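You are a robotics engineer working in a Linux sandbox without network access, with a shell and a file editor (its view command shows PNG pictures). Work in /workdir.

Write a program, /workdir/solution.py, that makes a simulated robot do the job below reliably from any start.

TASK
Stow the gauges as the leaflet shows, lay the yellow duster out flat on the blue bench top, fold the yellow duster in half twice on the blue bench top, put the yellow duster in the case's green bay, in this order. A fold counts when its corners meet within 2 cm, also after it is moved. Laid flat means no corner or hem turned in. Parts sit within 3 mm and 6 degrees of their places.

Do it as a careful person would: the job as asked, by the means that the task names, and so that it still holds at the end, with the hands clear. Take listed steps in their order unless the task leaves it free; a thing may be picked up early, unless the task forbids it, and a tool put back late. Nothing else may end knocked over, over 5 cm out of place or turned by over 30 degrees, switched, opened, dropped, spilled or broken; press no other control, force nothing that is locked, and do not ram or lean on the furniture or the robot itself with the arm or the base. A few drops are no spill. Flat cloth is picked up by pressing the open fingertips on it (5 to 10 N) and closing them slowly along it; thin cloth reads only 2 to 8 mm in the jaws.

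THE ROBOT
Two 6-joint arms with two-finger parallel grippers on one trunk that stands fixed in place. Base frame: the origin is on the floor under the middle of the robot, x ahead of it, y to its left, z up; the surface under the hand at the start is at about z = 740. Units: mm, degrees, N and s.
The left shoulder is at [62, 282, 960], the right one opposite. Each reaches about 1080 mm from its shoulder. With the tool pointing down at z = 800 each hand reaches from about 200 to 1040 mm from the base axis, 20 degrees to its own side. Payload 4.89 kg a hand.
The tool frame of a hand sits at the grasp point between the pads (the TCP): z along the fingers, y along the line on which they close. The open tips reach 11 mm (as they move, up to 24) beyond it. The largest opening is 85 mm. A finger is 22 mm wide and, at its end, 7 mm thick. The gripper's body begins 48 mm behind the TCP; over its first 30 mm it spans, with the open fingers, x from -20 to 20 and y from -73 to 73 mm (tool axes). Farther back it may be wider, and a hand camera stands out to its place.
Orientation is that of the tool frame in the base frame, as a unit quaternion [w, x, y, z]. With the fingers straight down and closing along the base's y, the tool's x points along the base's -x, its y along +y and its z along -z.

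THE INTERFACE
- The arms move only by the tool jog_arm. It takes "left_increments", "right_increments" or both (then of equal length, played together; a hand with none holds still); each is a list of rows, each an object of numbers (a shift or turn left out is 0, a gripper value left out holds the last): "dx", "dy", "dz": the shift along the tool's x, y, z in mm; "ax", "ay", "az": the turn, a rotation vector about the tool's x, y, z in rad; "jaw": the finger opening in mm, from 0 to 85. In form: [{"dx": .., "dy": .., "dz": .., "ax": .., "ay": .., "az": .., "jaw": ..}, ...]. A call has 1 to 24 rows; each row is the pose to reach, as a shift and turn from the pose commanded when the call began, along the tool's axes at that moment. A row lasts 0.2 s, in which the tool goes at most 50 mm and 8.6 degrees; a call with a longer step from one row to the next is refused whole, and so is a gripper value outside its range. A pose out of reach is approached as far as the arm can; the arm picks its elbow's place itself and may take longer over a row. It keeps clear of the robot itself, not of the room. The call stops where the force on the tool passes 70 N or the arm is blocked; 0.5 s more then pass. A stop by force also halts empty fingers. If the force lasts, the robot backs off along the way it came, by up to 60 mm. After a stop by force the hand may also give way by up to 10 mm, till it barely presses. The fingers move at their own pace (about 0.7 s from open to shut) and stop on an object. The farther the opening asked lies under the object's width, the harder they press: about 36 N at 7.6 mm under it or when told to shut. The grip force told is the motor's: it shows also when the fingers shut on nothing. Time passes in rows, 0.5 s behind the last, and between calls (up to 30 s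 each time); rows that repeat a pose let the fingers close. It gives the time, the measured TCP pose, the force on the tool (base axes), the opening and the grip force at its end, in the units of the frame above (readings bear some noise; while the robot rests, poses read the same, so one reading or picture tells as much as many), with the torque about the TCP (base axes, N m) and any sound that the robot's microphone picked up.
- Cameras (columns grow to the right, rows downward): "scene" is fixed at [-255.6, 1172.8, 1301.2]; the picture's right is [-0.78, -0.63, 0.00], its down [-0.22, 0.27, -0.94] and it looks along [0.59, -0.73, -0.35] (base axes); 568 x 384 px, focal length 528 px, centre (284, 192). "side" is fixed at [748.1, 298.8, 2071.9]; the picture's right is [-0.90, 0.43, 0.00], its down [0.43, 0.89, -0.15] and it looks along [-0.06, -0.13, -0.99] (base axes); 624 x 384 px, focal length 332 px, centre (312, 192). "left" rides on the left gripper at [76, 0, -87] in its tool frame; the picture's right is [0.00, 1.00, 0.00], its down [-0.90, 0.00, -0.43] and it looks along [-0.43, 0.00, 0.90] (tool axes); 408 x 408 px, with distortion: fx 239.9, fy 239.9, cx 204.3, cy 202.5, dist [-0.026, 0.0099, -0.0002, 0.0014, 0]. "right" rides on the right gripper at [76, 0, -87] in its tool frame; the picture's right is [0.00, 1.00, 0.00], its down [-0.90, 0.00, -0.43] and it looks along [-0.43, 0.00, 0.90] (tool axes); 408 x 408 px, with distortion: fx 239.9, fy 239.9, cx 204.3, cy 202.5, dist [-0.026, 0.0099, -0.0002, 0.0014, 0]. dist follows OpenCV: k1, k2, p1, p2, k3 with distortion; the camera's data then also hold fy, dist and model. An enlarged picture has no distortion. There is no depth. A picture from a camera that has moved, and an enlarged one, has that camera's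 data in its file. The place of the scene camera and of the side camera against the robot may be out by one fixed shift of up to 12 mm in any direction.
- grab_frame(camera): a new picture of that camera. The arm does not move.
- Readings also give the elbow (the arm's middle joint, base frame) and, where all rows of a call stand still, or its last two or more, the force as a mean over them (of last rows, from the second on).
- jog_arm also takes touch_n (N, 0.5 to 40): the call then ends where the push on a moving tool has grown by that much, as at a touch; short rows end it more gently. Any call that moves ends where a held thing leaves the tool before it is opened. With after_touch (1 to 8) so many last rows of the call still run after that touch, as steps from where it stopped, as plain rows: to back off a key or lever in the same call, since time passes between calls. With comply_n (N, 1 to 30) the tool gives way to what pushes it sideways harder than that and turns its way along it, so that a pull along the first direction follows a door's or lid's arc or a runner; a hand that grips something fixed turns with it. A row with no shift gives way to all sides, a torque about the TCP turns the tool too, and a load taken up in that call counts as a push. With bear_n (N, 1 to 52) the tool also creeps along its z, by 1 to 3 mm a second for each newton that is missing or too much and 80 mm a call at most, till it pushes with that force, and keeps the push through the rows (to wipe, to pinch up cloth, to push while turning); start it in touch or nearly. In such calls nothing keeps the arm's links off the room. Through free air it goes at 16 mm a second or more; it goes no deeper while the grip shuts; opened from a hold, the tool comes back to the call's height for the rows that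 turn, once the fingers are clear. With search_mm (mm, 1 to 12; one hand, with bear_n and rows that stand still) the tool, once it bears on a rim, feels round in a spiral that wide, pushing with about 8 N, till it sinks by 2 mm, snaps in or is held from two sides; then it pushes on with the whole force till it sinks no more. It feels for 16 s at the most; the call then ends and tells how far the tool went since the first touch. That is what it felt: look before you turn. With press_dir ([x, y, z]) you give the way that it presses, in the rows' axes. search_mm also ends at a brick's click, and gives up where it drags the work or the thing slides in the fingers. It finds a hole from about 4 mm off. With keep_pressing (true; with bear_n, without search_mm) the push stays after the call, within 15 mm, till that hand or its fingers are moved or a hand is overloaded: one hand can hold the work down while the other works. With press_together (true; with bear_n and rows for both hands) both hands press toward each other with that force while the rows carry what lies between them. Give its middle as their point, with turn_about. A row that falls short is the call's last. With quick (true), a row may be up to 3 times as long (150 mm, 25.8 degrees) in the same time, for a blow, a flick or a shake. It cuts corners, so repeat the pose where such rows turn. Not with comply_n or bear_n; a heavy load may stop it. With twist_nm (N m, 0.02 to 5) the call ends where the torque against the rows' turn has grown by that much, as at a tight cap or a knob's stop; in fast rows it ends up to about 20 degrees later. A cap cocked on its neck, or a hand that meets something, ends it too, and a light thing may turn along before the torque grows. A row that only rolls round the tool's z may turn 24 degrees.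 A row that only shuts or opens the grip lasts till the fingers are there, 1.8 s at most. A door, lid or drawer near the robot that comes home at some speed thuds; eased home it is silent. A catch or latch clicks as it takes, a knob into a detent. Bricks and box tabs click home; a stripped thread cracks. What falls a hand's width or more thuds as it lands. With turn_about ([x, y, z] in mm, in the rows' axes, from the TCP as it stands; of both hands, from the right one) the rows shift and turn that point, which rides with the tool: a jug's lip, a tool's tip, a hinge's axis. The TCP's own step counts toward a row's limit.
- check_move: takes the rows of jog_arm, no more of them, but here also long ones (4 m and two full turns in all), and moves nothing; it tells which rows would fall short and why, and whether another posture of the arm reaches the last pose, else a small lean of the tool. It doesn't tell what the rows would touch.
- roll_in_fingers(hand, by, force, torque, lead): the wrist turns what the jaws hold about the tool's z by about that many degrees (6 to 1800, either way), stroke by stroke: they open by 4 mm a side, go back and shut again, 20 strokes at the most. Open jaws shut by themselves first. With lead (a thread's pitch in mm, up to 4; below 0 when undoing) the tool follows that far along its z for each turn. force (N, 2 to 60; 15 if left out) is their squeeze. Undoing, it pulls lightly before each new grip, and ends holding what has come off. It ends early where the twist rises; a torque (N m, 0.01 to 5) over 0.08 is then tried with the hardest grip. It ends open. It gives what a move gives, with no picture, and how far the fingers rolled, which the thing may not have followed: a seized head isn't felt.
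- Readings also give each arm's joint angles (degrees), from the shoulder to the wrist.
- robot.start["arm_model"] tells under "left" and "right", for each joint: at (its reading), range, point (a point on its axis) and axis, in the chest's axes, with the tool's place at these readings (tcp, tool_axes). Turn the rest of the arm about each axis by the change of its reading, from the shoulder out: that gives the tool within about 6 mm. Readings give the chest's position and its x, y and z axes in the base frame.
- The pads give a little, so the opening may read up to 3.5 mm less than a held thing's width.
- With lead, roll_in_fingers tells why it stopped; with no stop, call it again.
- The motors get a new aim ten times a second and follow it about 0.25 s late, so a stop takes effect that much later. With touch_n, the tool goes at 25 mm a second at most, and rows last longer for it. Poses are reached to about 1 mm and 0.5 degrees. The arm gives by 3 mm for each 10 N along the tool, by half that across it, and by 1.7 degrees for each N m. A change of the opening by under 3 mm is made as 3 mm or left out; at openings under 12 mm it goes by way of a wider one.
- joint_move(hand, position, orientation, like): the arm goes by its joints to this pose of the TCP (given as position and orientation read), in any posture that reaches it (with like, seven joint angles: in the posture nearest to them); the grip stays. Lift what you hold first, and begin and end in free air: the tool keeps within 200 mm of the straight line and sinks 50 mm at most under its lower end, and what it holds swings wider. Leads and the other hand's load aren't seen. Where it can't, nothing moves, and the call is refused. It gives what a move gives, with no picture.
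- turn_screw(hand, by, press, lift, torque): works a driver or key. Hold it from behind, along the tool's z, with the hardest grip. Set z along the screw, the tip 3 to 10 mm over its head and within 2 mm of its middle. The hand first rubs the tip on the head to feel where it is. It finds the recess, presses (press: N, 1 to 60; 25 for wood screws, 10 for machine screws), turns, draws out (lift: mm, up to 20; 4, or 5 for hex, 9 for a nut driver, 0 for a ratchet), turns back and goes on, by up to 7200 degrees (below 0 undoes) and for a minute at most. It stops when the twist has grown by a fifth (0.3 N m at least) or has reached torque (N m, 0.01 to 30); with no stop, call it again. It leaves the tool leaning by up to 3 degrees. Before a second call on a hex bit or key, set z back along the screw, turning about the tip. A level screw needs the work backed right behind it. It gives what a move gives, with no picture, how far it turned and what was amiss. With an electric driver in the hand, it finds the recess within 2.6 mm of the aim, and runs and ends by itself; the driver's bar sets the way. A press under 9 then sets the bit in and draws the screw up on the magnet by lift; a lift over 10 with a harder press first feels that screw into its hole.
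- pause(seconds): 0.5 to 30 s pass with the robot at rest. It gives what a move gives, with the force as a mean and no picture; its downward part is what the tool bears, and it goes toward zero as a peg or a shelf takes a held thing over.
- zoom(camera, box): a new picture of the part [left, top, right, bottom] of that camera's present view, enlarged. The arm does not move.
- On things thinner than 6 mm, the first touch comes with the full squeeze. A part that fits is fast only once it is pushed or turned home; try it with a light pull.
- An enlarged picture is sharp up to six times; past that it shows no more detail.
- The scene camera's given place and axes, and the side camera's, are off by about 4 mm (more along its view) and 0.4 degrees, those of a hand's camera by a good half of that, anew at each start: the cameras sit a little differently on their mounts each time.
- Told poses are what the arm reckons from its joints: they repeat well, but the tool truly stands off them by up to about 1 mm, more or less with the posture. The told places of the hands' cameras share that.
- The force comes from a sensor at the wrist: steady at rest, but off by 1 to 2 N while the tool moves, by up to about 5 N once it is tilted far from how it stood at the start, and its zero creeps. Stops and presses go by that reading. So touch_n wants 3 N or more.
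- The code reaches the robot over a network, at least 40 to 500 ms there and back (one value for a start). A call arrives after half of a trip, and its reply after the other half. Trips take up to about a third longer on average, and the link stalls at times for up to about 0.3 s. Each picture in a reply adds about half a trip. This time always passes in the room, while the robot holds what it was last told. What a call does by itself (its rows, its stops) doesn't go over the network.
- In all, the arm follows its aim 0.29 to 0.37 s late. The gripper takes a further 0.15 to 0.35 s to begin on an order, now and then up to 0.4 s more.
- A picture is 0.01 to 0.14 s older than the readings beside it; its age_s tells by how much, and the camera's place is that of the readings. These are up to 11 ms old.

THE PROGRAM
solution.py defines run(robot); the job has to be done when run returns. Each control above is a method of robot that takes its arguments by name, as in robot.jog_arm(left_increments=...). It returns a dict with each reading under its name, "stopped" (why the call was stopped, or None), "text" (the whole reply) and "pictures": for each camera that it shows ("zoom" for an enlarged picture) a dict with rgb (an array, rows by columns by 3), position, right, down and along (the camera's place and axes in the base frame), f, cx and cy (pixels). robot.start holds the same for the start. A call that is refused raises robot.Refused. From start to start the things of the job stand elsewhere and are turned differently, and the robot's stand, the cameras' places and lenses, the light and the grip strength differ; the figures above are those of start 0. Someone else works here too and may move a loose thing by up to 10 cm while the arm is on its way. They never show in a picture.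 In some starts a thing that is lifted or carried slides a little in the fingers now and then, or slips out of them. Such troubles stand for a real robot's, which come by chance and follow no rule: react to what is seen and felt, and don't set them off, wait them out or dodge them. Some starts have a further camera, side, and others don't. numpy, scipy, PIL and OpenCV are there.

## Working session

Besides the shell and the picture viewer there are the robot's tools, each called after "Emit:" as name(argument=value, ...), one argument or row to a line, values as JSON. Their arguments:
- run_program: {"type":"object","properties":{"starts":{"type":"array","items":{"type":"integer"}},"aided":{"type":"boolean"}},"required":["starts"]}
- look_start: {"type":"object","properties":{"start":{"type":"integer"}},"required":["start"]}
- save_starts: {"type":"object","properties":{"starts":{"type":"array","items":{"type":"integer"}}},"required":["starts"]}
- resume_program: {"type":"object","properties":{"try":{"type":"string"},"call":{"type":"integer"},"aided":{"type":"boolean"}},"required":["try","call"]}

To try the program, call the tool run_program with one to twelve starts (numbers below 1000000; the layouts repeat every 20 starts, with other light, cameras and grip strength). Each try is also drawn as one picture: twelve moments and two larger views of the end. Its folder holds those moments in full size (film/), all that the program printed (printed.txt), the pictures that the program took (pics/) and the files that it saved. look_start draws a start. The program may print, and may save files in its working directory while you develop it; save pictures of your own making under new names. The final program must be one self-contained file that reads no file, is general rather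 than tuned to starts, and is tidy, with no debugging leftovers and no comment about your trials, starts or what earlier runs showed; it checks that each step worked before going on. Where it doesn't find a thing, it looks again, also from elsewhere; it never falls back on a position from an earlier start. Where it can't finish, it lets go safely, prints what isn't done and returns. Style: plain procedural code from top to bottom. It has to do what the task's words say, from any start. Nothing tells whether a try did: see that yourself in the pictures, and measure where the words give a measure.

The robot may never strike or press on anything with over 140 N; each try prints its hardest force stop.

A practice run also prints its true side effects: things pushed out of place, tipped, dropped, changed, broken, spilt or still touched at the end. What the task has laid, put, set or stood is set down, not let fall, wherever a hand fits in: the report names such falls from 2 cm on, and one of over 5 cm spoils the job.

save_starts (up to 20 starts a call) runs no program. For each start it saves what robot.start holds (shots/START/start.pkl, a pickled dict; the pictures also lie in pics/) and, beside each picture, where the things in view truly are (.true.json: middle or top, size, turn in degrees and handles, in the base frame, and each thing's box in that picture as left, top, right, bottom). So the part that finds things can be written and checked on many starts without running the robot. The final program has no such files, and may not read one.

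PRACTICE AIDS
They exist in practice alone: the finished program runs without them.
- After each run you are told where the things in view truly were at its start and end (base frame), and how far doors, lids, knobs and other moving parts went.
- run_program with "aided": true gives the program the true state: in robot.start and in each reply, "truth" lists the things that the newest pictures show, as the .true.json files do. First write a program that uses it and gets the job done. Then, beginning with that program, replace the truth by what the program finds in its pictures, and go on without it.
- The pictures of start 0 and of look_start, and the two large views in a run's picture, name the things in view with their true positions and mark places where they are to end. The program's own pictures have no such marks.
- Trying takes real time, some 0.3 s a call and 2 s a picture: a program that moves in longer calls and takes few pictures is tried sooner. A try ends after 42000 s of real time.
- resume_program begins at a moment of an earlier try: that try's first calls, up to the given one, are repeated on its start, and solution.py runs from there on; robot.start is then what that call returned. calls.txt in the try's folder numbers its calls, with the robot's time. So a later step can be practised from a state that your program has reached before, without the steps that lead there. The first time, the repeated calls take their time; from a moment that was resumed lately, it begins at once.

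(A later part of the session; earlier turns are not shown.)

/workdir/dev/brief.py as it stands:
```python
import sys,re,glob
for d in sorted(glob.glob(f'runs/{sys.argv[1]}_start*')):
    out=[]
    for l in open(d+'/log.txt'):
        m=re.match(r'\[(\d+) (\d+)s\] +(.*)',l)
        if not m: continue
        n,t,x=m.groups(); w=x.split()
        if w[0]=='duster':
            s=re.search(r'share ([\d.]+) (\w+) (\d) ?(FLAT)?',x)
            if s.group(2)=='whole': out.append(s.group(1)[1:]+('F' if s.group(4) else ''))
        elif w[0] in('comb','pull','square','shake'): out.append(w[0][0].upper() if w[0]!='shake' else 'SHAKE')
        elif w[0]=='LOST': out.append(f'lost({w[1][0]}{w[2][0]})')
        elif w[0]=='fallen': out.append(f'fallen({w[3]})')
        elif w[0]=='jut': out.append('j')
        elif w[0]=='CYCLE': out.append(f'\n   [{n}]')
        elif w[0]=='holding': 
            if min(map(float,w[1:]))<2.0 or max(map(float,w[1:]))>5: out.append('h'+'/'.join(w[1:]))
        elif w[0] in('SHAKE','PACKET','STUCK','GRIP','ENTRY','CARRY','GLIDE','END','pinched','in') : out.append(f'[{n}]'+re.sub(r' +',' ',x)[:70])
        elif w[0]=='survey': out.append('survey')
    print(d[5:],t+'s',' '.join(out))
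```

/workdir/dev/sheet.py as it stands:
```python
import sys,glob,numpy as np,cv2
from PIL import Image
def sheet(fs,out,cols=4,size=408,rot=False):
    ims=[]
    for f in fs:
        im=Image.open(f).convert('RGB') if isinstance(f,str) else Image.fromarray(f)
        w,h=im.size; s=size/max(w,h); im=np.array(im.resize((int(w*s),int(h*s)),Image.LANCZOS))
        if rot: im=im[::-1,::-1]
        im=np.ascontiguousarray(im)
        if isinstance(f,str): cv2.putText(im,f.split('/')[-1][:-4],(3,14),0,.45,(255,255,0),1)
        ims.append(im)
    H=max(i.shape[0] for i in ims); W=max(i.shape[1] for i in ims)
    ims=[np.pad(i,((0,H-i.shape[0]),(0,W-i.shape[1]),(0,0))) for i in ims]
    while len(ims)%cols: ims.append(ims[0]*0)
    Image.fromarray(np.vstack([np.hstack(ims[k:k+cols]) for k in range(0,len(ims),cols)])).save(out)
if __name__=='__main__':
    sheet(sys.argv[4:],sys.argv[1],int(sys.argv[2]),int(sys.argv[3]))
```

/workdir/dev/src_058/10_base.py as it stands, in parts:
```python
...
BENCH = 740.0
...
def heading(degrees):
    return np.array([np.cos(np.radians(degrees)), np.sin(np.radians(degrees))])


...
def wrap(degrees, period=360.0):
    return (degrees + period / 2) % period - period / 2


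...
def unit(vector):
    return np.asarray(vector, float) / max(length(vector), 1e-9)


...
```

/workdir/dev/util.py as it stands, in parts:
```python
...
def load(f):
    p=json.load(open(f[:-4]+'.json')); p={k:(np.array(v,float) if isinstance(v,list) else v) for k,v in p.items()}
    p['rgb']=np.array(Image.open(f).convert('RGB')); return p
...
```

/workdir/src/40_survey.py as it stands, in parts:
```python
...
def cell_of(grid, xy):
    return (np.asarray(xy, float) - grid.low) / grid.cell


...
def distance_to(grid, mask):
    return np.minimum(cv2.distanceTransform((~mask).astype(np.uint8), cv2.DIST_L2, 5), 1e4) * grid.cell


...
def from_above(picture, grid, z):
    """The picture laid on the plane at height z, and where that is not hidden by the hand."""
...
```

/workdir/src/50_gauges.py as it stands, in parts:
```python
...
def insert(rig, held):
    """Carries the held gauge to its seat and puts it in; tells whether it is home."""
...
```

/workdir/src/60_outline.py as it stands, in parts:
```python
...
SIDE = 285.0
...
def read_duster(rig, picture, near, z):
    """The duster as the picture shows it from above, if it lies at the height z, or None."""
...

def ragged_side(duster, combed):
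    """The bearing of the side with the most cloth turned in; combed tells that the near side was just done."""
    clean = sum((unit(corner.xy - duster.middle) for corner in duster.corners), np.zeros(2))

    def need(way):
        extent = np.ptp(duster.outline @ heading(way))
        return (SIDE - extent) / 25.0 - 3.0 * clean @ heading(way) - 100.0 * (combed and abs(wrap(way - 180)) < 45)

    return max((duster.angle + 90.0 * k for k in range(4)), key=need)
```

Emit:
run_program(
  starts=[141,143,145,146,148,149,151,152,153,156,158,162],
)

```text
start 141: the program ran to its end; ended at 768 s after 370 calls; force stops 0; side effects: none; picture: runs/062_start141/film.png
truly, at the start (base frame, mm): small setting ring middle [655.0, -383.0, 748.0], turned -154.0 degrees; small master plug middle [743.0, 149.0, 762.0], turned 161.0 degrees; middle setting ring middle [679.0, -455.0, 748.0], turned -64.0 degrees; middle master plug middle [913.0, 96.0, 762.0], turned 76.0 degrees; large setting ring middle [489.0, -413.0, 748.0], turned -6.0 degrees; large master plug middle [811.0, 34.0, 762.0], turned 84.0 degrees; small vee block middle [533.0, -46.0, 755.0], turned 147.0 degrees; small vee block middle [760.0, 55.0, 755.0], turned 105.0 degrees; cylinder square middle [567.0, 4.0, 763.0], turned -180.0 degrees; yellow duster middle [581.0, 346.0, 760.0], its own corners [[599.0, 399.0, 742.0], [627.0, 310.0, 749.0], [590.0, 206.0, 741.0], [548.0, 396.0, 741.0]], 32% lying open; blue bench top top [750.0, -10.0, 740.0], turned -90.0 degrees; case's green bay top [543.0, -220.0, 750.0], turned -90.0 degrees; wooden case middle [615.0, -220.0, 757.0], turned -90.0 degrees; leaflet middle [971.0, -160.0, 873.0], turned -92.0 degrees
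truly, at the end (base frame, mm): small setting ring middle [667.0, -156.0, 770.0], turned -154.0 degrees; small master plug middle [762.0, -158.0, 772.0], turned 133.0 degrees; middle setting ring middle [667.0, -216.0, 770.0], turned -49.0 degrees; middle master plug middle [762.0, -220.0, 772.0], turned 106.0 degrees; large setting ring middle [667.0, -282.0, 770.0], turned -10.0 degrees; large master plug middle [762.0, -282.0, 772.0], turned 84.0 degrees; small vee block middle [716.0, -186.0, 765.0], turned 90.0 degrees; small vee block middle [716.0, -254.0, 765.0], turned 90.0 degrees; cylinder square middle [716.0, -298.0, 773.0], turned 150.0 degrees; yellow duster middle [544.0, -218.0, 754.0], its own corners [[603.0, -292.0, 753.0], [605.0, -287.0, 751.0], [611.0, -283.0, 756.0], [609.0, -290.0, 755.0]], 28% lying open; blue bench top top [750.0, -10.0, 740.0], turned -90.0 degrees; case's green bay top [544.0, -220.0, 750.0], turned -90.0 degrees; wooden case middle [615.0, -220.0, 757.0], turned -90.0 degrees
Done: the gauges are stowed, and the duster lies folded in the bay.

start 143: the program ran to its end; ended at 1525 s after 652 calls; force stops 0; side effects: none; picture: runs/062_start143/film.png
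truly, at the start (base frame, mm): small setting ring middle [886.0, -508.0, 748.0], turned -129.0 degrees; small master plug middle [924.0, 7.0, 762.0], turned 84.0 degrees; middle setting ring middle [767.0, -399.0, 748.0], turned 41.0 degrees; middle master plug middle [755.0, -51.0, 762.0], turned -165.0 degrees; large setting ring middle [917.0, -386.0, 748.0], turned -139.0 degrees; large master plug middle [585.0, 101.0, 762.0], turned 139.0 degrees; small vee block middle [878.0, 87.0, 755.0], turned 28.0 degrees; small vee block middle [847.0, 3.0, 755.0], turned 30.0 degrees; cylinder square middle [652.0, -16.0, 763.0], turned 32.0 degrees; yellow duster middle [685.0, 361.0, 757.0], its own corners [[695.0, 430.0, 741.0], [768.0, 355.0, 751.0], [741.0, 236.0, 741.0], [610.0, 389.0, 741.0]], 34% lying open; blue bench top top [850.0, -10.0, 740.0], turned -90.0 degrees; case's green bay top [656.0, -227.0, 750.0], turned -90.0 degrees; wooden case middle [728.0, -226.0, 757.0], turned -90.0 degrees; leaflet middle [1072.0, -126.0, 873.0], turned -92.0 degrees
truly, at the end (base frame, mm): small setting ring middle [780.0, -161.0, 770.0], turned -128.0 degrees; small master plug middle [875.0, -163.0, 772.0], turned 85.0 degrees; middle setting ring middle [780.0, -221.0, 770.0], turned 41.0 degrees; middle master plug middle [876.0, -225.0, 772.0], turned -164.0 degrees; large setting ring middle [781.0, -288.0, 770.0], turned -139.0 degrees; large master plug middle [876.0, -287.0, 772.0], turned 138.0 degrees; small vee block middle [829.0, -259.0, 765.0], turned -90.0 degrees; small vee block middle [828.0, -191.0, 765.0], turned -89.0 degrees; cylinder square middle [830.0, -303.0, 773.0], turned 32.0 degrees; yellow duster middle [659.0, -221.0,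 754.0], its own corners [[723.0, -289.0, 763.0], [720.0, -292.0, 753.0], [724.0, -290.0, 751.0], [728.0, -281.0, 751.0]], 26% lying open; blue bench top top [850.0, -10.0, 740.0], turned -90.0 degrees; case's green bay top [657.0, -227.0, 750.0], turned -89.0 degrees
Done: the gauges are stowed, and the duster lies folded in the bay.

start 145: the program ran to its end; ended at 759 s after 381 calls; force stops 0; side effects: none; picture: runs/062_start145/film.png
truly, at the start (base frame, mm): small setting ring middle [612.0, -496.0, 748.0], turned 178.0 degrees; small master plug middle [646.0, -29.0, 762.0], turned -142.0 degrees; middle setting ring middle [712.0, -432.0, 748.0], turned -172.0 degrees; middle master plug middle [758.0, -10.0, 762.0], turned -21.0 degrees; large setting ring middle [953.0, -418.0, 748.0], turned 62.0 degrees; large master plug middle [559.0, -118.0, 762.0], turned -87.0 degrees; small vee block middle [832.0, 42.0, 755.0], turned 144.0 degrees; small vee block middle [666.0, -135.0, 755.0], turned 162.0 degrees; cylinder square middle [799.0, -21.0, 763.0], turned 84.0 degrees; yellow duster middle [695.0, 292.0, 754.0], its own corners [[732.0, 368.0, 741.0], [775.0, 257.0, 757.0], [696.0, 136.0, 741.0], [574.0, 354.0, 741.0]], 44% lying open; blue bench top top [800.0, -60.0, 740.0], turned -90.0 degrees; case's green bay top [594.0, -270.0, 750.0], turned -90.0 degrees; wooden case middle [665.0, -270.0, 757.0], turned -90.0 degrees
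truly, at the end (base frame, mm): small setting ring middle [718.0, -206.0, 770.0], turned 175.0 degrees; small master plug middle [813.0, -208.0, 772.0], turned -57.0 degrees; middle setting ring middle [718.0, -266.0, 770.0], turned -171.0 degrees; middle master plug middle [813.0, -270.0, 772.0], turned -6.0 degrees; large setting ring middle [717.0, -332.0, 770.0], turned 65.0 degrees; large master plug middle [813.0, -332.0, 772.0], turned -88.0 degrees; small vee block middle [767.0, -304.0, 765.0], turned -90.0 degrees; small vee block middle [767.0, -236.0, 765.0], turned 90.0 degrees; cylinder square middle [766.0, -348.0, 773.0], turned 84.0 degrees; yellow duster middle [596.0, -268.0, 754.0], its own corners [[660.0, -335.0, 758.0], [657.0, -341.0, 754.0], [658.0, -343.0, 751.0], [660.0, -336.0, 751.0]], 27% lying open; blue bench top top [800.0, -60.0, 740.0], turned -90.0 degrees; case's green bay top [594.0, -270.0, 750.0], turned -90.0 degrees; wooden case middle [665.0, -270.0, 757.0], turned -90.0 degrees
Done: the gauges are stowed, and the duster lies folded in the bay.

start 146: the program ran to its end; ended at 561 s after 303 calls; force stops 0; side effects: none; picture: runs/062_start146/film.png
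truly, at the start (base frame, mm): small setting ring middle [756.0, -338.0, 748.0], turned -141.0 degrees; small master plug middle [690.0, 47.0, 762.0], turned 13.0 degrees; middle setting ring middle [591.0, -418.0, 748.0], turned -70.0 degrees; middle master plug middle [766.0, 48.0, 762.0], turned 90.0 degrees; large setting ring middle [851.0, -337.0, 748.0], turned -168.0 degrees; large master plug middle [568.0, 29.0, 762.0], turned -10.0 degrees; small vee block middle [626.0, 14.0, 755.0], turned 18.0 degrees; small vee block middle [656.0, 128.0, 755.0], turned -72.0 degrees; cylinder square middle [688.0, 181.0, 763.0], turned 135.0 degrees; yellow duster middle [630.0, 411.0, 754.0], its own corners [[686.0, 475.0, 741.0], [710.0, 356.0, 746.0], [607.0, 268.0, 741.0], [510.0, 503.0, 741.0]], 45% lying open; blue bench top top [750.0, 40.0, 740.0], turned -90.0 degrees; case's green bay top [570.0, -160.0, 750.0], turned -88.0 degrees; wooden case middle [641.0, -157.0, 757.0], turned -88.0 degrees
truly, at the end (base frame, mm): small setting ring middle [690.0, -91.0, 770.0], turned -144.0 degrees; small master plug middle [785.0, -89.0, 772.0], turned 13.0 degrees; middle setting ring middle [693.0, -151.0, 770.0], turned -70.0 degrees; middle master plug middle [788.0, -151.0, 772.0], turned 90.0 degrees; large setting ring middle [696.0, -217.0, 770.0], turned -168.0 degrees; large master plug middle [790.0, -213.0, 772.0], turned -10.0 degrees; small vee block middle [741.0, -119.0, 765.0], turned 92.0 degrees; small vee block middle [743.0, -187.0, 765.0], turned -87.0 degrees; cylinder square middle [745.0, -231.0, 773.0], turned 120.0 degrees; yellow duster middle [570.0, -156.0, 754.0], its own corners [[638.0, -224.0, 761.0], [636.0, -229.0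, 754.0], [634.0, -223.0, 752.0], [638.0, -218.0, 751.0]], 27% lying open; blue bench top top [750.0, 40.0, 740.0], turned -90.0 degrees; case's green bay top [569.0, -160.0, 750.0], turned -88.0 degrees
Done: the gauges are stowed, and the duster lies folded in the bay.

start 148: the program ran to its end; ended at 664 s after 323 calls; force stops 0; side effects: none; picture: runs/062_start148/film.png
truly, at the start (base frame, mm): small setting ring middle [813.0, -370.0, 748.0], turned 123.0 degrees; small master plug middle [835.0, -59.0, 762.0], turned -40.0 degrees; middle setting ring middle [915.0, -383.0, 748.0], turned -56.0 degrees; middle master plug middle [685.0, -7.0, 762.0], turned -144.0 degrees; large setting ring middle [716.0, -461.0, 748.0], turned -163.0 degrees; large master plug middle [888.0, -82.0, 762.0], turned -124.0 degrees; small vee block middle [623.0, 42.0, 755.0], turned 35.0 degrees; small vee block middle [791.0, 23.0, 755.0], turned 81.0 degrees; cylinder square middle [850.0, 61.0, 763.0], turned 115.0 degrees; yellow duster middle [710.0, 341.0, 754.0], its own corners [[765.0, 385.0, 741.0], [785.0, 282.0, 756.0], [664.0, 205.0, 741.0], [581.0, 411.0, 743.0]], 43% lying open; blue bench top top [850.0, -10.0, 740.0], turned -90.0 degrees; case's green bay top [643.0, -220.0, 750.0], turned -90.0 degrees; wooden case middle [715.0, -220.0, 757.0], turned -90.0 degrees
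truly, at the end (base frame, mm): small setting ring middle [767.0, -156.0, 770.0], turned 168.0 degrees; small master plug middle [862.0, -158.0, 772.0], turned -40.0 degrees; middle setting ring middle [767.0, -216.0, 770.0], turned -55.0 degrees; middle master plug middle [862.0, -220.0, 772.0], turned -144.0 degrees; large setting ring middle [766.0, -282.0, 770.0], turned -163.0 degrees; large master plug middle [861.0, -282.0, 772.0], turned -124.0 degrees; small vee block middle [816.0, -254.0, 765.0], turned 90.0 degrees; small vee block middle [816.0, -186.0, 765.0], turned 91.0 degrees; cylinder square middle [816.0, -298.0, 773.0], turned 115.0 degrees; yellow duster middle [644.0, -217.0, 754.0], its own corners [[707.0, -283.0, 754.0], [705.0, -293.0, 752.0], [707.0, -289.0, 751.0], [708.0, -280.0, 757.0]], 27% lying open; blue bench top top [850.0, -10.0, 740.0], turned -90.0 degrees; case's green bay top [643.0, -220.0, 750.0], turned -90.0 degrees
Done: the gauges are stowed, and the duster lies folded in the bay.

start 149: the program ran to its end; ended at 913 s after 425 calls; force stops 0; side effects: none; picture: runs/062_start149/film.png
truly, at the start (base frame, mm): small setting ring middle [522.0, -381.0, 748.0], turned -94.0 degrees; small master plug middle [781.0, -261.0, 762.0], turned 179.0 degrees; middle setting ring middle [704.0, -77.0, 748.0], turned -78.0 degrees; middle master plug middle [788.0, -60.0, 762.0], turned 43.0 degrees; large setting ring middle [702.0, -403.0, 748.0], turned 41.0 degrees; large master plug middle [621.0, -71.0, 762.0], turned 115.0 degrees; small vee block middle [712.0, 68.0, 755.0], turned 20.0 degrees; small vee block middle [625.0, 64.0, 755.0], turned 123.0 degrees; cylinder square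 middle [507.0, -35.0, 763.0], turned 32.0 degrees; yellow duster middle [632.0, 335.0, 754.0], its own corners [[673.0, 406.0, 741.0], [693.0, 323.0, 748.0], [646.0, 191.0, 741.0], [491.0, 367.0, 741.0]], 43% lying open; blue bench top top [700.0, -10.0, 740.0], turned -90.0 degrees; case's green bay top [493.0, -220.0, 750.0], turned -90.0 degrees; wooden case middle [565.0, -220.0, 757.0], turned -90.0 degrees; leaflet middle [928.0, -141.0, 873.0], turned -91.0 degrees
truly, at the end (base frame, mm): small setting ring middle [617.0, -156.0, 770.0], turned -94.0 degrees; small master plug middle [713.0, -158.0, 772.0], turned 179.0 degrees; middle setting ring middle [617.0, -216.0, 770.0], turned -33.0 degrees; middle master plug middle [713.0, -220.0, 772.0], turned 44.0 degrees; large setting ring middle [618.0, -282.0, 770.0], turned 41.0 degrees; large master plug middle [712.0, -282.0, 772.0], turned -170.0 degrees; small vee block middle [667.0, -254.0, 765.0], turned 90.0 degrees; small vee block middle [666.0, -186.0, 765.0], turned 90.0 degrees; cylinder square middle [666.0, -298.0, 773.0], turned 32.0 degrees; yellow duster middle [494.0, -216.0, 754.0], its own corners [[558.0, -280.0, 751.0], [559.0, -284.0, 757.0], [560.0, -289.0, 756.0], [560.0, -282.0, 753.0]], 27% lying open; blue bench top top [700.0, -10.0, 740.0], turned -90.0 degrees; case's green bay top [494.0, -220.0, 750.0], turned -90.0 degrees; wooden case middle [565.0, -220.0, 757.0], turned -90.0 degrees
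Done: the gauges are stowed, and the duster lies folded in the bay.

start 151: the program ran to its end; ended at 873 s after 351 calls; force stops 0; side effects: none; picture: runs/062_start151/film.png
truly, at the start (base frame, mm): small setting ring middle [696.0, -415.0, 748.0], turned 150.0 degrees; small master plug middle [660.0, 73.0, 762.0], turned -11.0 degrees; middle setting ring middle [858.0, -384.0, 748.0], turned 106.0 degrees; middle master plug middle [773.0, 90.0, 762.0], turned 63.0 degrees; large setting ring middle [428.0, -327.0, 748.0], turned -14.0 degrees; large master plug middle [467.0, -11.0, 762.0], turned -30.0 degrees; small vee block middle [570.0, 213.0, 755.0], turned -82.0 degrees; small vee block middle [777.0, -271.0, 755.0], turned 29.0 degrees; cylinder square middle [691.0, 9.0, 763.0], turned -55.0 degrees; yellow duster middle [597.0, 402.0, 759.0], its own corners [[624.0, 466.0, 741.0], [651.0, 375.0, 747.0], [584.0, 254.0, 741.0], [573.0, 459.0, 741.0]], 34% lying open; blue bench top top [700.0, 40.0, 740.0], turned -90.0 degrees; case's green bay top [493.0, -170.0, 750.0], turned -90.0 degrees; wooden case middle [565.0, -170.0, 757.0], turned -90.0 degrees; leaflet middle [927.0, -43.0, 873.0], turned -88.0 degrees
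truly, at the end (base frame, mm): small setting ring middle [617.0, -106.0, 770.0], turned 148.0 degrees; small master plug middle [712.0, -108.0, 772.0], turned -10.0 degrees; middle setting ring middle [617.0, -166.0, 770.0], turned 106.0 degrees; middle master plug middle [712.0, -170.0, 772.0], turned 64.0 degrees; large setting ring middle [617.0, -232.0, 770.0], turned -14.0 degrees; large master plug middle [712.0, -232.0, 772.0], turned -30.0 degrees; small vee block middle [666.0, -204.0, 765.0], turned -91.0 degrees; small vee block middle [667.0, -136.0, 765.0], turned 90.0 degrees; cylinder square middle [666.0, -248.0, 773.0], turned -55.0 degrees; yellow duster middle [496.0, -166.0, 754.0], its own corners [[558.0, -233.0, 759.0], [558.0, -240.0, 754.0], [564.0, -234.0, 752.0], [567.0, -230.0, 751.0]], 27% lying open; blue bench top top [700.0, 40.0, 740.0], turned -90.0 degrees; case's green bay top [494.0, -170.0, 750.0], turned -90.0 degrees; wooden case middle [565.0, -170.0, 757.0], turned -90.0 degrees
Done: the gauges are stowed, and the duster lies folded in the bay.

start 152: the program ran to its end; ended at 649 s after 311 calls; force stops 0; side effects: none; picture: runs/062_start152/film.png
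truly, at the start (base frame, mm): small setting ring middle [455.0, -373.0, 748.0], turned 110.0 degrees; small master plug middle [776.0, -133.0, 762.0], turned -101.0 degrees; middle setting ring middle [530.0, -382.0, 748.0], turned -125.0 degrees; middle master plug middle [751.0, 49.0, 762.0], turned 93.0 degrees; large setting ring middle [645.0, -456.0, 748.0], turned 48.0 degrees; large master plug middle [555.0, 49.0, 762.0], turned 67.0 degrees; small vee block middle [679.0, 66.0, 755.0], turned -123.0 degrees; small vee block middle [706.0, -25.0, 755.0], turned 16.0 degrees; cylinder square middle [673.0, -94.0, 763.0], turned 176.0 degrees; yellow duster middle [558.0, 403.0, 758.0], its own corners [[607.0, 446.0, 742.0], [584.0, 332.0, 775.0], [516.0, 273.0, 741.0], [526.0, 469.0, 741.0]], 35% lying open; blue bench top top [700.0, -10.0, 740.0], turned -90.0 degrees; case's green bay top [493.0, -220.0, 750.0], turned -90.0 degrees; wooden case middle [565.0, -220.0, 757.0], turned -90.0 degrees
truly, at the end (base frame, mm): small setting ring middle [617.0, -156.0, 770.0], turned 110.0 degrees; small master plug middle [712.0, -158.0, 772.0], turned -100.0 degrees; middle setting ring middle [617.0, -216.0, 770.0], turned -125.0 degrees; middle master plug middle [712.0, -220.0, 772.0], turned 92.0 degrees; large setting ring middle [617.0, -282.0, 770.0], turned 49.0 degrees; large master plug middle [712.0, -283.0, 772.0], turned 67.0 degrees; small vee block middle [666.0, -255.0, 765.0], turned -90.0 degrees; small vee block middle [667.0, -186.0, 765.0], turned 90.0 degrees; cylinder square middle [666.0, -298.0, 773.0], turned -93.0 degrees; yellow duster middle [495.0, -214.0, 754.0], its own corners [[560.0, -281.0, 754.0], [565.0, -273.0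, 751.0], [558.0, -286.0, 757.0], [559.0, -285.0, 755.0]], 27% lying open; blue bench top top [700.0, -10.0, 740.0], turned -90.0 degrees; case's green bay top [494.0, -220.0, 750.0], turned -90.0 degrees; wooden case middle [565.0, -220.0, 757.0], turned -90.0 degrees
Done: the gauges are stowed, and the duster lies folded in the bay.

start 153: the program ran to its end; ended at 734 s after 317 calls; force stops 0; side effects: none; picture: runs/062_start153/film.png
truly, at the start (base frame, mm): small setting ring middle [647.0, -404.0, 748.0], turned 62.0 degrees; small master plug middle [729.0, 137.0, 762.0], turned -73.0 degrees; middle setting ring middle [942.0, -227.0, 748.0], turned 6.0 degrees; middle master plug middle [869.0, 104.0, 762.0], turned 113.0 degrees; large setting ring middle [771.0, -330.0, 748.0], turned -2.0 degrees; large master plug middle [535.0, 1.0, 762.0], turned 177.0 degrees; small vee block middle [755.0, 89.0, 755.0], turned -9.0 degrees; small vee block middle [704.0, 28.0, 755.0], turned -152.0 degrees; cylinder square middle [633.0, -2.0, 763.0], turned -93.0 degrees; yellow duster middle [683.0, 400.0, 753.0], its own corners [[732.0, 451.0, 741.0], [782.0, 382.0, 767.0], [697.0, 270.0, 741.0], [567.0, 397.0, 741.0]], 40% lying open; blue bench top top [800.0, 40.0, 740.0], turned -90.0 degrees; case's green bay top [594.0, -170.0, 750.0], turned -90.0 degrees; wooden case middle [665.0, -170.0, 757.0], turned -90.0 degrees
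truly, at the end (base frame, mm): small setting ring middle [718.0, -106.0, 770.0], turned 60.0 degrees; small master plug middle [813.0, -108.0, 772.0], turned -88.0 degrees; middle setting ring middle [717.0, -166.0, 770.0], turned -38.0 degrees; middle master plug middle [812.0, -170.0, 772.0], turned 113.0 degrees; large setting ring middle [717.0, -232.0, 770.0], turned 28.0 degrees; large master plug middle [813.0, -232.0, 772.0], turned 177.0 degrees; small vee block middle [767.0, -204.0, 765.0], turned -90.0 degrees; small vee block middle [766.0, -136.0, 765.0], turned -90.0 degrees; cylinder square middle [766.0, -248.0, 773.0], turned -93.0 degrees; yellow duster middle [595.0, -166.0, 755.0], its own corners [[654.0, -243.0, 751.0], [663.0, -228.0, 753.0], [665.0, -231.0, 751.0], [659.0, -228.0, 755.0]], 27% lying open; blue bench top top [800.0, 40.0, 740.0], turned -90.0 degrees; case's green bay top [594.0, -170.0, 750.0], turned -90.0 degrees
Done: the gauges are stowed, and the duster lies folded in the bay.

start 156: the program ran to its end; ended at 710 s after 370 calls; force stops 0; side effects: none; picture: runs/062_start156/film.png
truly, at the start (base frame, mm): small setting ring middle [928.0, -263.0, 748.0], turned 113.0 degrees; small master plug middle [897.0, 168.0, 762.0], turned -120.0 degrees; middle setting ring middle [898.0, -391.0, 748.0], turned 115.0 degrees; middle master plug middle [945.0, -72.0, 762.0], turned 143.0 degrees; large setting ring middle [868.0, 10.0, 748.0], turned 60.0 degrees; large master plug middle [643.0, 22.0, 762.0], turned 16.0 degrees; small vee block middle [863.0, 95.0, 755.0], turned 115.0 degrees; small vee block middle [804.0, -13.0, 755.0], turned -78.0 degrees; cylinder square middle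 [768.0, 58.0, 763.0], turned -20.0 degrees; yellow duster middle [735.0, 399.0, 754.0], its own corners [[778.0, 445.0, 741.0], [819.0, 335.0, 773.0], [696.0, 254.0, 741.0], [628.0, 495.0, 741.0]], 47% lying open; blue bench top top [850.0, 40.0, 740.0], turned -90.0 degrees; case's green bay top [643.0, -170.0, 750.0], turned -90.0 degrees; wooden case middle [715.0, -170.0, 757.0], turned -90.0 degrees
truly, at the end (base frame, mm): small setting ring middle [768.0, -106.0, 770.0], turned 114.0 degrees; small master plug middle [863.0, -107.0, 772.0], turned -119.0 degrees; middle setting ring middle [768.0, -166.0, 770.0], turned 116.0 degrees; middle master plug middle [863.0, -169.0, 772.0], turned 143.0 degrees; large setting ring middle [769.0, -232.0, 770.0], turned 59.0 degrees; large master plug middle [864.0, -232.0, 772.0], turned 17.0 degrees; small vee block middle [817.0, -203.0, 765.0], turned 90.0 degrees; small vee block middle [817.0, -136.0, 765.0], turned -91.0 degrees; cylinder square middle [818.0, -247.0, 773.0], turned -21.0 degrees; yellow duster middle [646.0, -167.0, 754.0], its own corners [[710.0, -240.0, 754.0], [710.0, -234.0, 753.0], [711.0, -233.0, 751.0], [710.0, -233.0, 756.0]], 27% lying open; blue bench top top [850.0, 40.0, 740.0], turned -90.0 degrees; case's green bay top [645.0, -170.0, 750.0], turned -90.0 degrees
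Done: the gauges are stowed, and the duster lies folded in the bay.

start 158: the program ran to its end; ended at 532 s after 272 calls; force stops 0; side effects: none; picture: runs/062_start158/film.png
truly, at the start (base frame, mm): small setting ring middle [552.0, -467.0, 748.0], turned -164.0 degrees; small master plug middle [585.0, -41.0, 762.0], turned 93.0 degrees; middle setting ring middle [724.0, -276.0, 748.0], turned -93.0 degrees; middle master plug middle [583.0, 173.0, 762.0], turned -4.0 degrees; large setting ring middle [648.0, -427.0, 748.0], turned 121.0 degrees; large master plug middle [651.0, -121.0, 762.0], turned -162.0 degrees; small vee block middle [441.0, -32.0, 755.0], turned -149.0 degrees; small vee block middle [651.0, 61.0, 755.0], turned 137.0 degrees; cylinder square middle [660.0, -64.0, 763.0], turned 82.0 degrees; yellow duster middle [566.0, 315.0, 760.0], its own corners [[616.0, 362.0, 741.0], [616.0, 251.0, 746.0], [563.0, 182.0, 741.0], [511.0, 384.0, 743.0]], 35% lying open; blue bench top top [650.0, -60.0, 740.0], turned -90.0 degrees; case's green bay top [444.0, -270.0, 750.0], turned -90.0 degrees; wooden case middle [515.0, -270.0, 757.0], turned -90.0 degrees
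truly, at the end (base frame, mm): small setting ring middle [567.0, -206.0, 770.0], turned -165.0 degrees; small master plug middle [662.0, -208.0, 772.0], turned 92.0 degrees; middle setting ring middle [567.0, -266.0, 770.0], turned -93.0 degrees; middle master plug middle [662.0, -271.0, 772.0], turned -3.0 degrees; large setting ring middle [567.0, -333.0, 770.0], turned 137.0 degrees; large master plug middle [662.0, -332.0, 772.0], turned -161.0 degrees; small vee block middle [616.0, -236.0, 765.0], turned -90.0 degrees; small vee block middle [616.0, -304.0, 765.0], turned 90.0 degrees; cylinder square middle [616.0, -348.0, 773.0], turned 83.0 degrees; yellow duster middle [447.0, -268.0, 754.0], its own corners [[513.0, -339.0, 757.0], [514.0, -337.0, 751.0], [509.0, -333.0, 758.0], [505.0, -340.0, 757.0]], 27% lying open; blue bench top top [650.0, -60.0, 740.0], turned -90.0 degrees; case's green bay top [444.0, -270.0, 750.0], turned -90.0 degrees; wooden case middle [515.0, -270.0, 757.0], turned -90.0 degrees
Done: the gauges are stowed, and the duster lies folded in the bay.

start 162: the program ran to its end; ended at 745 s after 406 calls; force stops 0; side effects: none; picture: runs/062_start162/film.png
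truly, at the start (base frame, mm): small setting ring middle [357.0, -471.0, 748.0], turned 126.0 degrees; small master plug middle [652.0, -37.0, 762.0], turned -32.0 degrees; middle setting ring middle [677.0, -417.0, 748.0], turned -143.0 degrees; middle master plug middle [782.0, 44.0, 762.0], turned 101.0 degrees; large setting ring middle [460.0, -417.0, 748.0], turned -4.0 degrees; large master plug middle [658.0, 90.0, 762.0], turned -133.0 degrees; small vee block middle [746.0, -66.0, 755.0], turned -91.0 degrees; small vee block middle [555.0, -51.0, 755.0], turned 112.0 degrees; cylinder square middle [484.0, -98.0, 763.0], turned 71.0 degrees; yellow duster middle [455.0, 289.0, 756.0], its own corners [[487.0, 356.0, 741.0], [539.0, 242.0, 749.0], [470.0, 154.0, 741.0], [343.0, 365.0, 741.0]], 42% lying open; blue bench top top [650.0, -60.0, 740.0], turned -90.0 degrees; case's green bay top [443.0, -270.0, 750.0], turned -90.0 degrees; wooden case middle [515.0, -270.0, 757.0], turned -90.0 degrees; leaflet middle [881.0, -286.0, 873.0], turned -89.0 degrees
truly, at the end (base frame, mm): small setting ring middle [568.0, -206.0, 770.0], turned 125.0 degrees; small master plug middle [663.0, -208.0, 772.0], turned -31.0 degrees; middle setting ring middle [567.0, -267.0, 770.0], turned -113.0 degrees; middle master plug middle [663.0, -270.0, 772.0], turned 101.0 degrees; large setting ring middle [568.0, -332.0, 770.0], turned 56.0 degrees; large master plug middle [663.0, -332.0, 772.0], turned -133.0 degrees; small vee block middle [617.0, -236.0, 765.0], turned -90.0 degrees; small vee block middle [617.0, -304.0, 765.0], turned 89.0 degrees; cylinder square middle [617.0, -348.0, 773.0], turned 71.0 degrees; yellow duster middle [446.0, -269.0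, 754.0], its own corners [[511.0, -336.0, 751.0], [510.0, -336.0, 757.0], [508.0, -342.0, 758.0], [508.0, -338.0, 752.0]], 27% lying open; blue bench top top [650.0, -60.0, 740.0], turned -90.0 degrees; case's green bay top [444.0, -270.0, 750.0], turned -90.0 degrees; wooden case middle [515.0, -270.0, 757.0], turned -90.0 degrees
Done: the gauges are stowed, and the duster lies folded in the bay.
```

```bash
cd /workdir && python3 dev/brief.py 062
```

```text
062_start141 764s survey lost(sp) lost(mr) .31 C .33 C .52 S .54 P .81 P .9 S .82 P .9 S .9 C .99F .51 j .5 j .27 j .27 j .26 [368]in bay 79.89
062_start143 1520s survey .29 C .44 C .46 C .51 S .52 P .68 S .69 P .71 S .71 P .76 P .8 P .8 S .76 P .85 P .85 S .78 P .82 C .84 P .84 S .79 P .82 C .86 SHAKE .2 SHAKE .19 SHAKE .18 SHAKE .23 C .39 S .4 C .52 C .68 C .94 S .96 C .98F .51 j .5 j .27 j .27 j .27 [650]in bay 85.14
062_start145 755s survey lost(sp) fallen(0.55) lost(vb) lost(lr) lost(lr) .44 C .75 S .75 P .94 S .98F .5 j .5 j .26 j .26 j .26 [379]in bay 79.44
062_start146 557s survey .44 C .81 S .82 P .94 C .97 S .98F .51 j .5 j .27 j .27 j .27 [301]in bay 83.37
062_start148 658s survey .42 C .64 P .86 S .87 P .99F .51 j .5 j .26 j .26 j .26 [321]in bay 79.41
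062_start149 908s survey lost(lp) fallen(0.65) [123]GRIP FAILED 18.9 [0.23 0.33 0.16] None .43 C .62 S .63 P .84 P .95 P .95 C .96 P .96 C .96 P .96 C .95 P .96 C .97 P .97 C .0F .51 j .51 j .26 j .27 j .27 [423]in bay 80.02
062_start151 867s survey fallen(0.28) .34 C .35 C .68 S .7 P .77 C .8 C .94 S .94 C .95 P .0F .5 j .5 j .26 j .26 j .26 [349]in bay 81.16
062_start152 644s survey .35 C .44 C .77 S .77 P .9 S .96F .49 j .5 j .51 j .26 j .27 j .27 [309]in bay 82.88
062_start153 728s survey fallen(0.36) .39 C .7 S .79 P .98F .51 j .51 j .26 j .27 j .27 [315]in bay 79.86
062_start156 705s survey .45 C .81 S .87 C .89 P .98F .5 j .5 j .26 j .27 j .27 [368]in bay 79.96
062_start158 528s survey .35 C .52 C .84 C .99F .51 j .51 j .26 j .26 j .26 [270]in bay 79.28
062_start162 742s survey .42 C .69 S .7 P .72 C .79 P .83 S .8 C .81 P .96 S .82 C .88 P .91 C .94 P .99F .51 j .51 j .26 j .27 j .27 [404]in bay 79.19
```

```bash
cd /workdir; fs=""; for d in runs/062_start*; do n=$(grep FLAT $d/log.txt | tail -1 | sed -E 's/^\[([0-9]+).*/\1/'); cp $d/d$(printf %03d $n)_top.jpg v/f${d: -3}.jpg; fs="$fs v/f${d: -3}.jpg"; done; python3 dev/sheet.py v/a.png 6 260 $fs; python3 dev/sheet.py v/b.png 8 195 $(ls runs/062_start143/d*_top.jpg | sed -n 5,28p) $(ls runs/062_start149/d*_top.jpg | sed -n 5,12p)
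```

```text
(no output)
```

View /workdir/v/a.png

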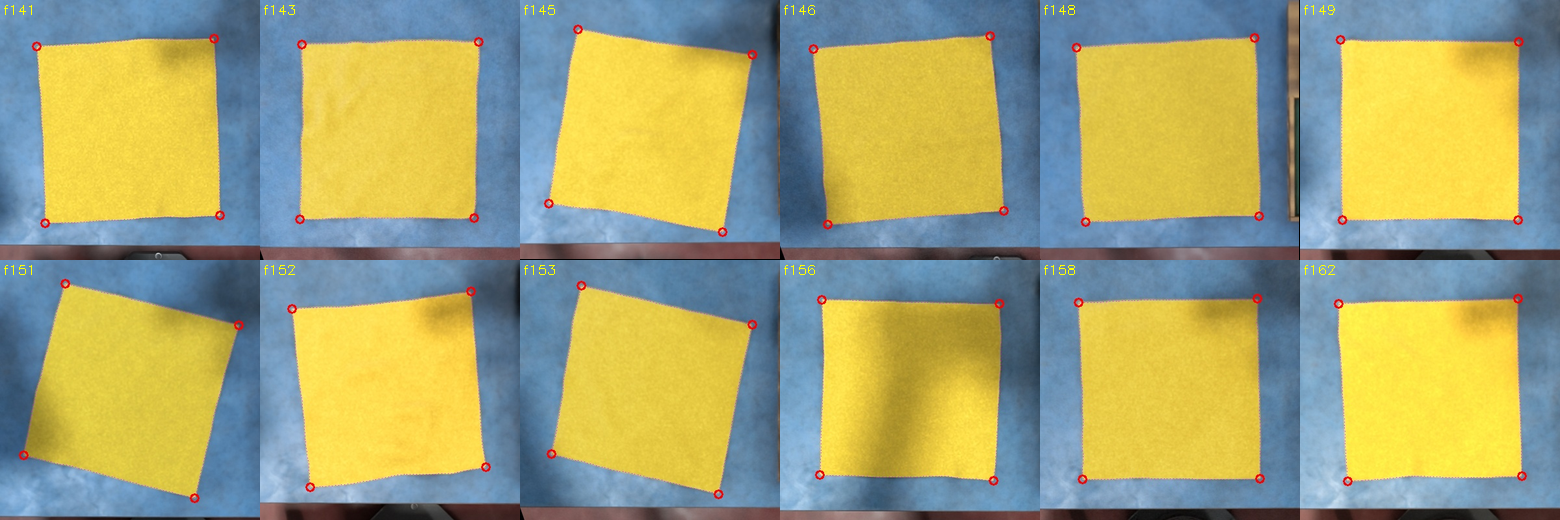

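View /workdir/v/b.png

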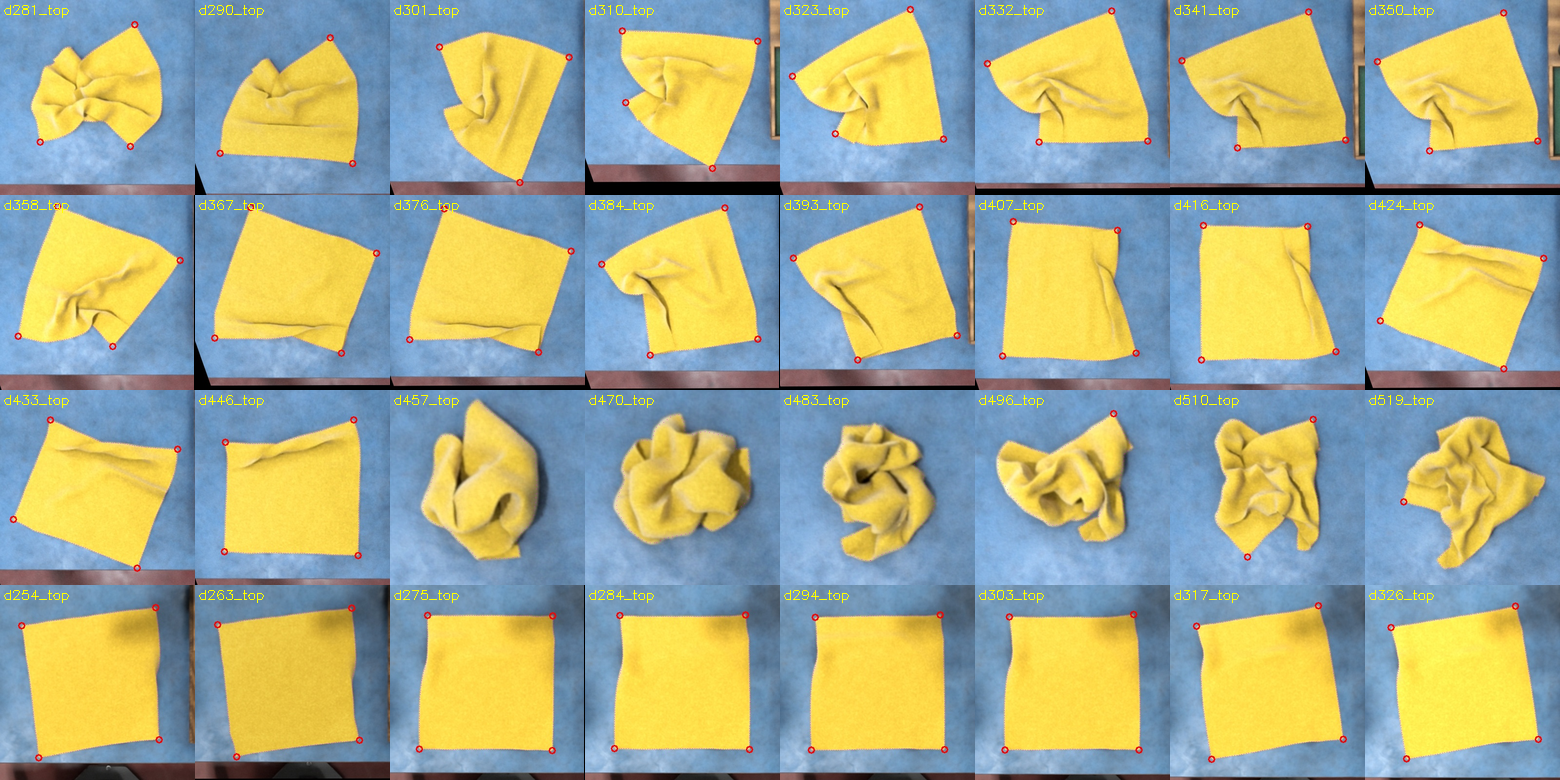

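```bash
cd /workdir && cat dev/util.py | head -30; ls runs/062_start143/pics | tail -5; python3 - <<'EOF'
s=open('/workdir/src/60_outline.py').read()
a=s.index('def ragged_side')
s=s[:a]+'''def creases(duster):
    """The points at which the duster shows the sharp shade of a crease."""
    image, _ = from_above(duster.picture, duster.grid, BENCH + 3.0)
    tone = np.log(image[..., :2].astype(np.float32).mean(2) + 25.0)
    shade = cv2.GaussianBlur(tone, (0, 0), 5.0) - cv2.GaussianBlur(tone, (0, 0), 1.5)
    return duster.grid.xy[(shade > 0.025) & (distance_to(duster.grid, ~duster.mask) > 9.0)]


def ragged_side(duster, combed):
    """The bearing of the side with the most cloth turned in; combed tells that the near side was just done."""
    ways = duster.angle + 90.0 * np.arange(4)
    outward = heading(ways)
    clean = sum((unit(corner.xy - duster.middle) for corner in duster.corners), np.zeros(2))
    reach = duster.outline @ outward
    depths = reach.max(0) - reach
    dents = np.array([depths[depths.argmin(1) == side, side].mean() for side in range(4)])
    points = creases(duster)
    creased = ((points - duster.centre) @ outward).sum(0) / (len(points) + 100.0)
    needs = (SIDE - np.ptp(reach, axis=0) + dents + creased / 2) / 25.0 - 3.0 * clean @ outward
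    return ways[np.argmax(needs - 100.0 * combed * (np.abs(wrap(ways - 180.0)) < 45.0))]


'''
open('/workdir/src/60_outline.py','w').write(s)
EOF
cat > dev/t21.py <<'EOF'
import sys,glob,re; sys.path.insert(0,'dev')
from util import *
for f in sorted(glob.glob('src/[1-6]*.py')): exec(open(f).read())
def note(*a): pass
ims=[]
for run in sys.argv[1:]:
    L=open(f'runs/{run}/log.txt').read().split('\n')
    front=float([l for l in L if '] survey' in l][0].split()[3])
    for l,nx in zip(L,L[1:]):
        if '] duster' in l and '] comb' in nx:
            n=int(l[1:].split()[0]); c=[float(x) for x in re.findall(r'-?\d+\.?\d*',l.split('duster')[1])[:2]]
            fs=glob.glob(f'runs/{run}/pics/{n:03d}_*zoom*.png')
            if not fs: print('no pic',n); continue
            p=load(fs[0]); d=read_duster(SimpleNamespace(front=front),p,np.array(c),743.)
            old=float(nx.split()[-1]); new=ragged_side(d,False)
            im=from_above(p,d.grid,743.)[0].copy()
            px=lambda q:tuple(int(round(v)) for v in cell_of(d.grid,q[:2])[::-1])
            for q in creases(d): im[px(q)[::-1]]=(255,0,255)
            cv2.arrowedLine(im,px(d.centre+120*heading(old)),px(d.centre+185*heading(old)),(255,0,0),9)
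            cv2.arrowedLine(im,px(d.centre+130*heading(new)),px(d.centre+195*heading(new)),(0,255,0),4)
            ims.append(cv2.resize(im[130:-130,130:-130][::-1,::-1,::-1],(170,170),interpolation=cv2.INTER_AREA))
ims+=[ims[0]*0]*(-len(ims)%9); cv2.imwrite('v/a.png',np.vstack([np.hstack(ims[i:i+9]) for i in range(0,len(ims),9)]))
EOF
python3 dev/t21.py 062_start143 062_start149 062_start162 062_start141 062_start151 062_start146 062_start158 062_start156 062_start152 062_start145 062_start148
```

```text
import json,numpy as np,cv2,pickle,glob
from PIL import Image
def load(f):
    p=json.load(open(f[:-4]+'.json')); p={k:(np.array(v,float) if isinstance(v,list) else v) for k,v in p.items()}
    p['rgb']=np.array(Image.open(f).convert('RGB')); return p
def project(p,P):
    q=np.asarray(P,float)-p['position']; z=q@p['along']; x=q@p['right']/z; y=q@p['down']/z
    if 'dist' in p:
        k1,k2,p1,p2,k3=p['dist']; r=x*x+y*y; s=1+k1*r+k2*r*r+k3*r**3
        x,y=x*s+2*p1*x*y+p2*(r+2*x*x),y*s+p1*(r+2*y*y)+2*p2*x*y
    return np.stack([p['cx']+p['f']*x,p['cy']+p.get('fy',p['f'])*y],-1)
def ortho(p,c,half,res,z,yaw=0):
    hx,hy=(half,half) if np.isscalar(half) else half
    a,b=np.meshgrid(np.arange(hx,-hx,-res),np.arange(hy,-hy,-res),indexing='ij')
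    cs,sn=np.cos(np.radians(yaw)),np.sin(np.radians(yaw))
    P=np.stack([c[0]+cs*a-sn*b,c[1]+sn*a+cs*b,a*0+z],-1)
    uv=project(p,P).astype(np.float32)
    return cv2.remap(p['rgb'],uv[...,0],uv[...,1],cv2.INTER_CUBIC)
def truth(i):
    T={}
    for f in sorted(glob.glob(f'shots/{i}/pics/*.true.json')):
        for t in json.load(open(f))['things']: T[(t['name'],tuple(t.get('centre',t.get('top'))))]=t
    return list(T.values())
687_zoom.png
700_zoom.json
700_zoom.png
713_zoom.json
713_zoom.png
no pic 225
no pic 239
no pic 253
no pic 393
no pic 433
no pic 496
no pic 519
no pic 535
no pic 551
no pic 573
no pic 215
no pic 263
no pic 284
no pic 303
no pic 326
no pic 350Traceback (most recent call last):
  File "/workdir/dev/t21.py", line 15, in <module>
    old=float(nx.split()[-1]); new=ragged_side(d,False)
                                   ~~~~~~~~~~~^^^^^^^^^
  File "<string>", line 105, in ragged_side
AttributeError: 'NoneType' object has no attribute 'angle'
```

View /workdir/v/a.png

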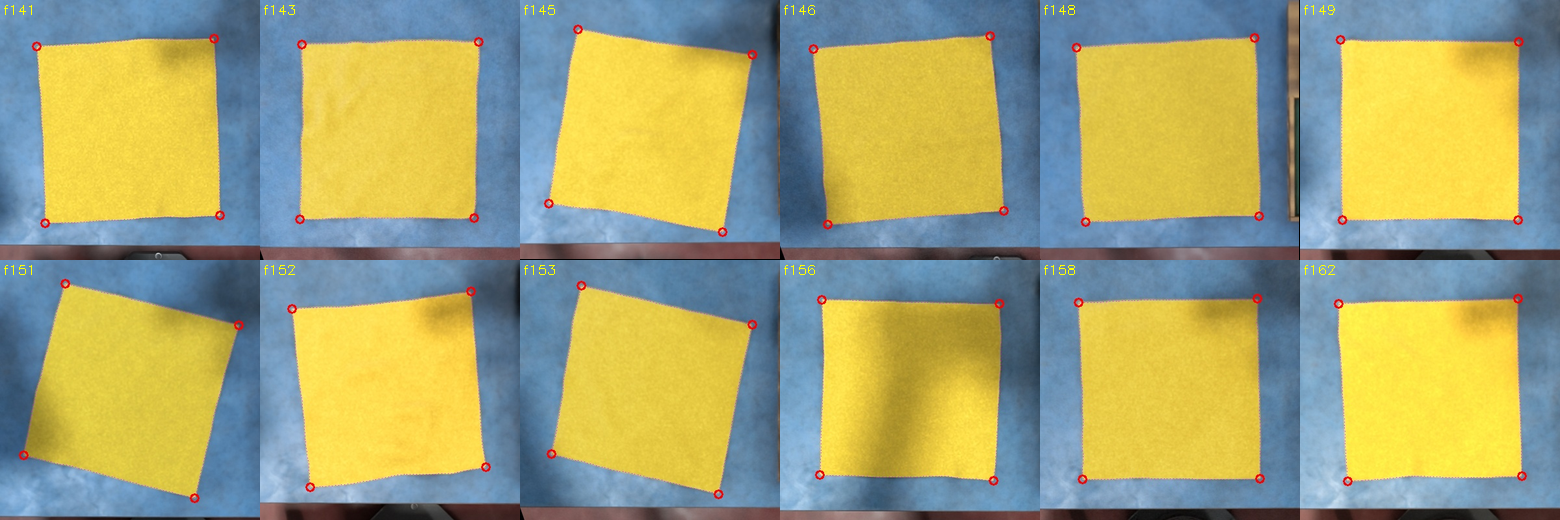

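```bash
cd /workdir && cat >> dev/util.py <<'EOF'
def zoom_of(run,n):
    calls=[int(l.split()[0]) for l in open(f'runs/{run}/calls.txt') if l.strip().endswith('zoom')]
    fs=sorted(glob.glob(f'runs/{run}/pics/*_zoom.png'),key=lambda f:int(f.split('/')[-1].split('_')[0]))
    return load(fs[calls.index(n)])
EOF
sed -i "/fs=glob.glob/d; /no pic/d; s/p=load(fs\[0\])/p=zoom_of(run,n)/" dev/t21.py; python3 dev/t21.py 062_start143 062_start149 062_start162 062_start141 062_start151 062_start146 062_start158 062_start156 062_start152 062_start145 062_start148
```

```text
(no output)
```

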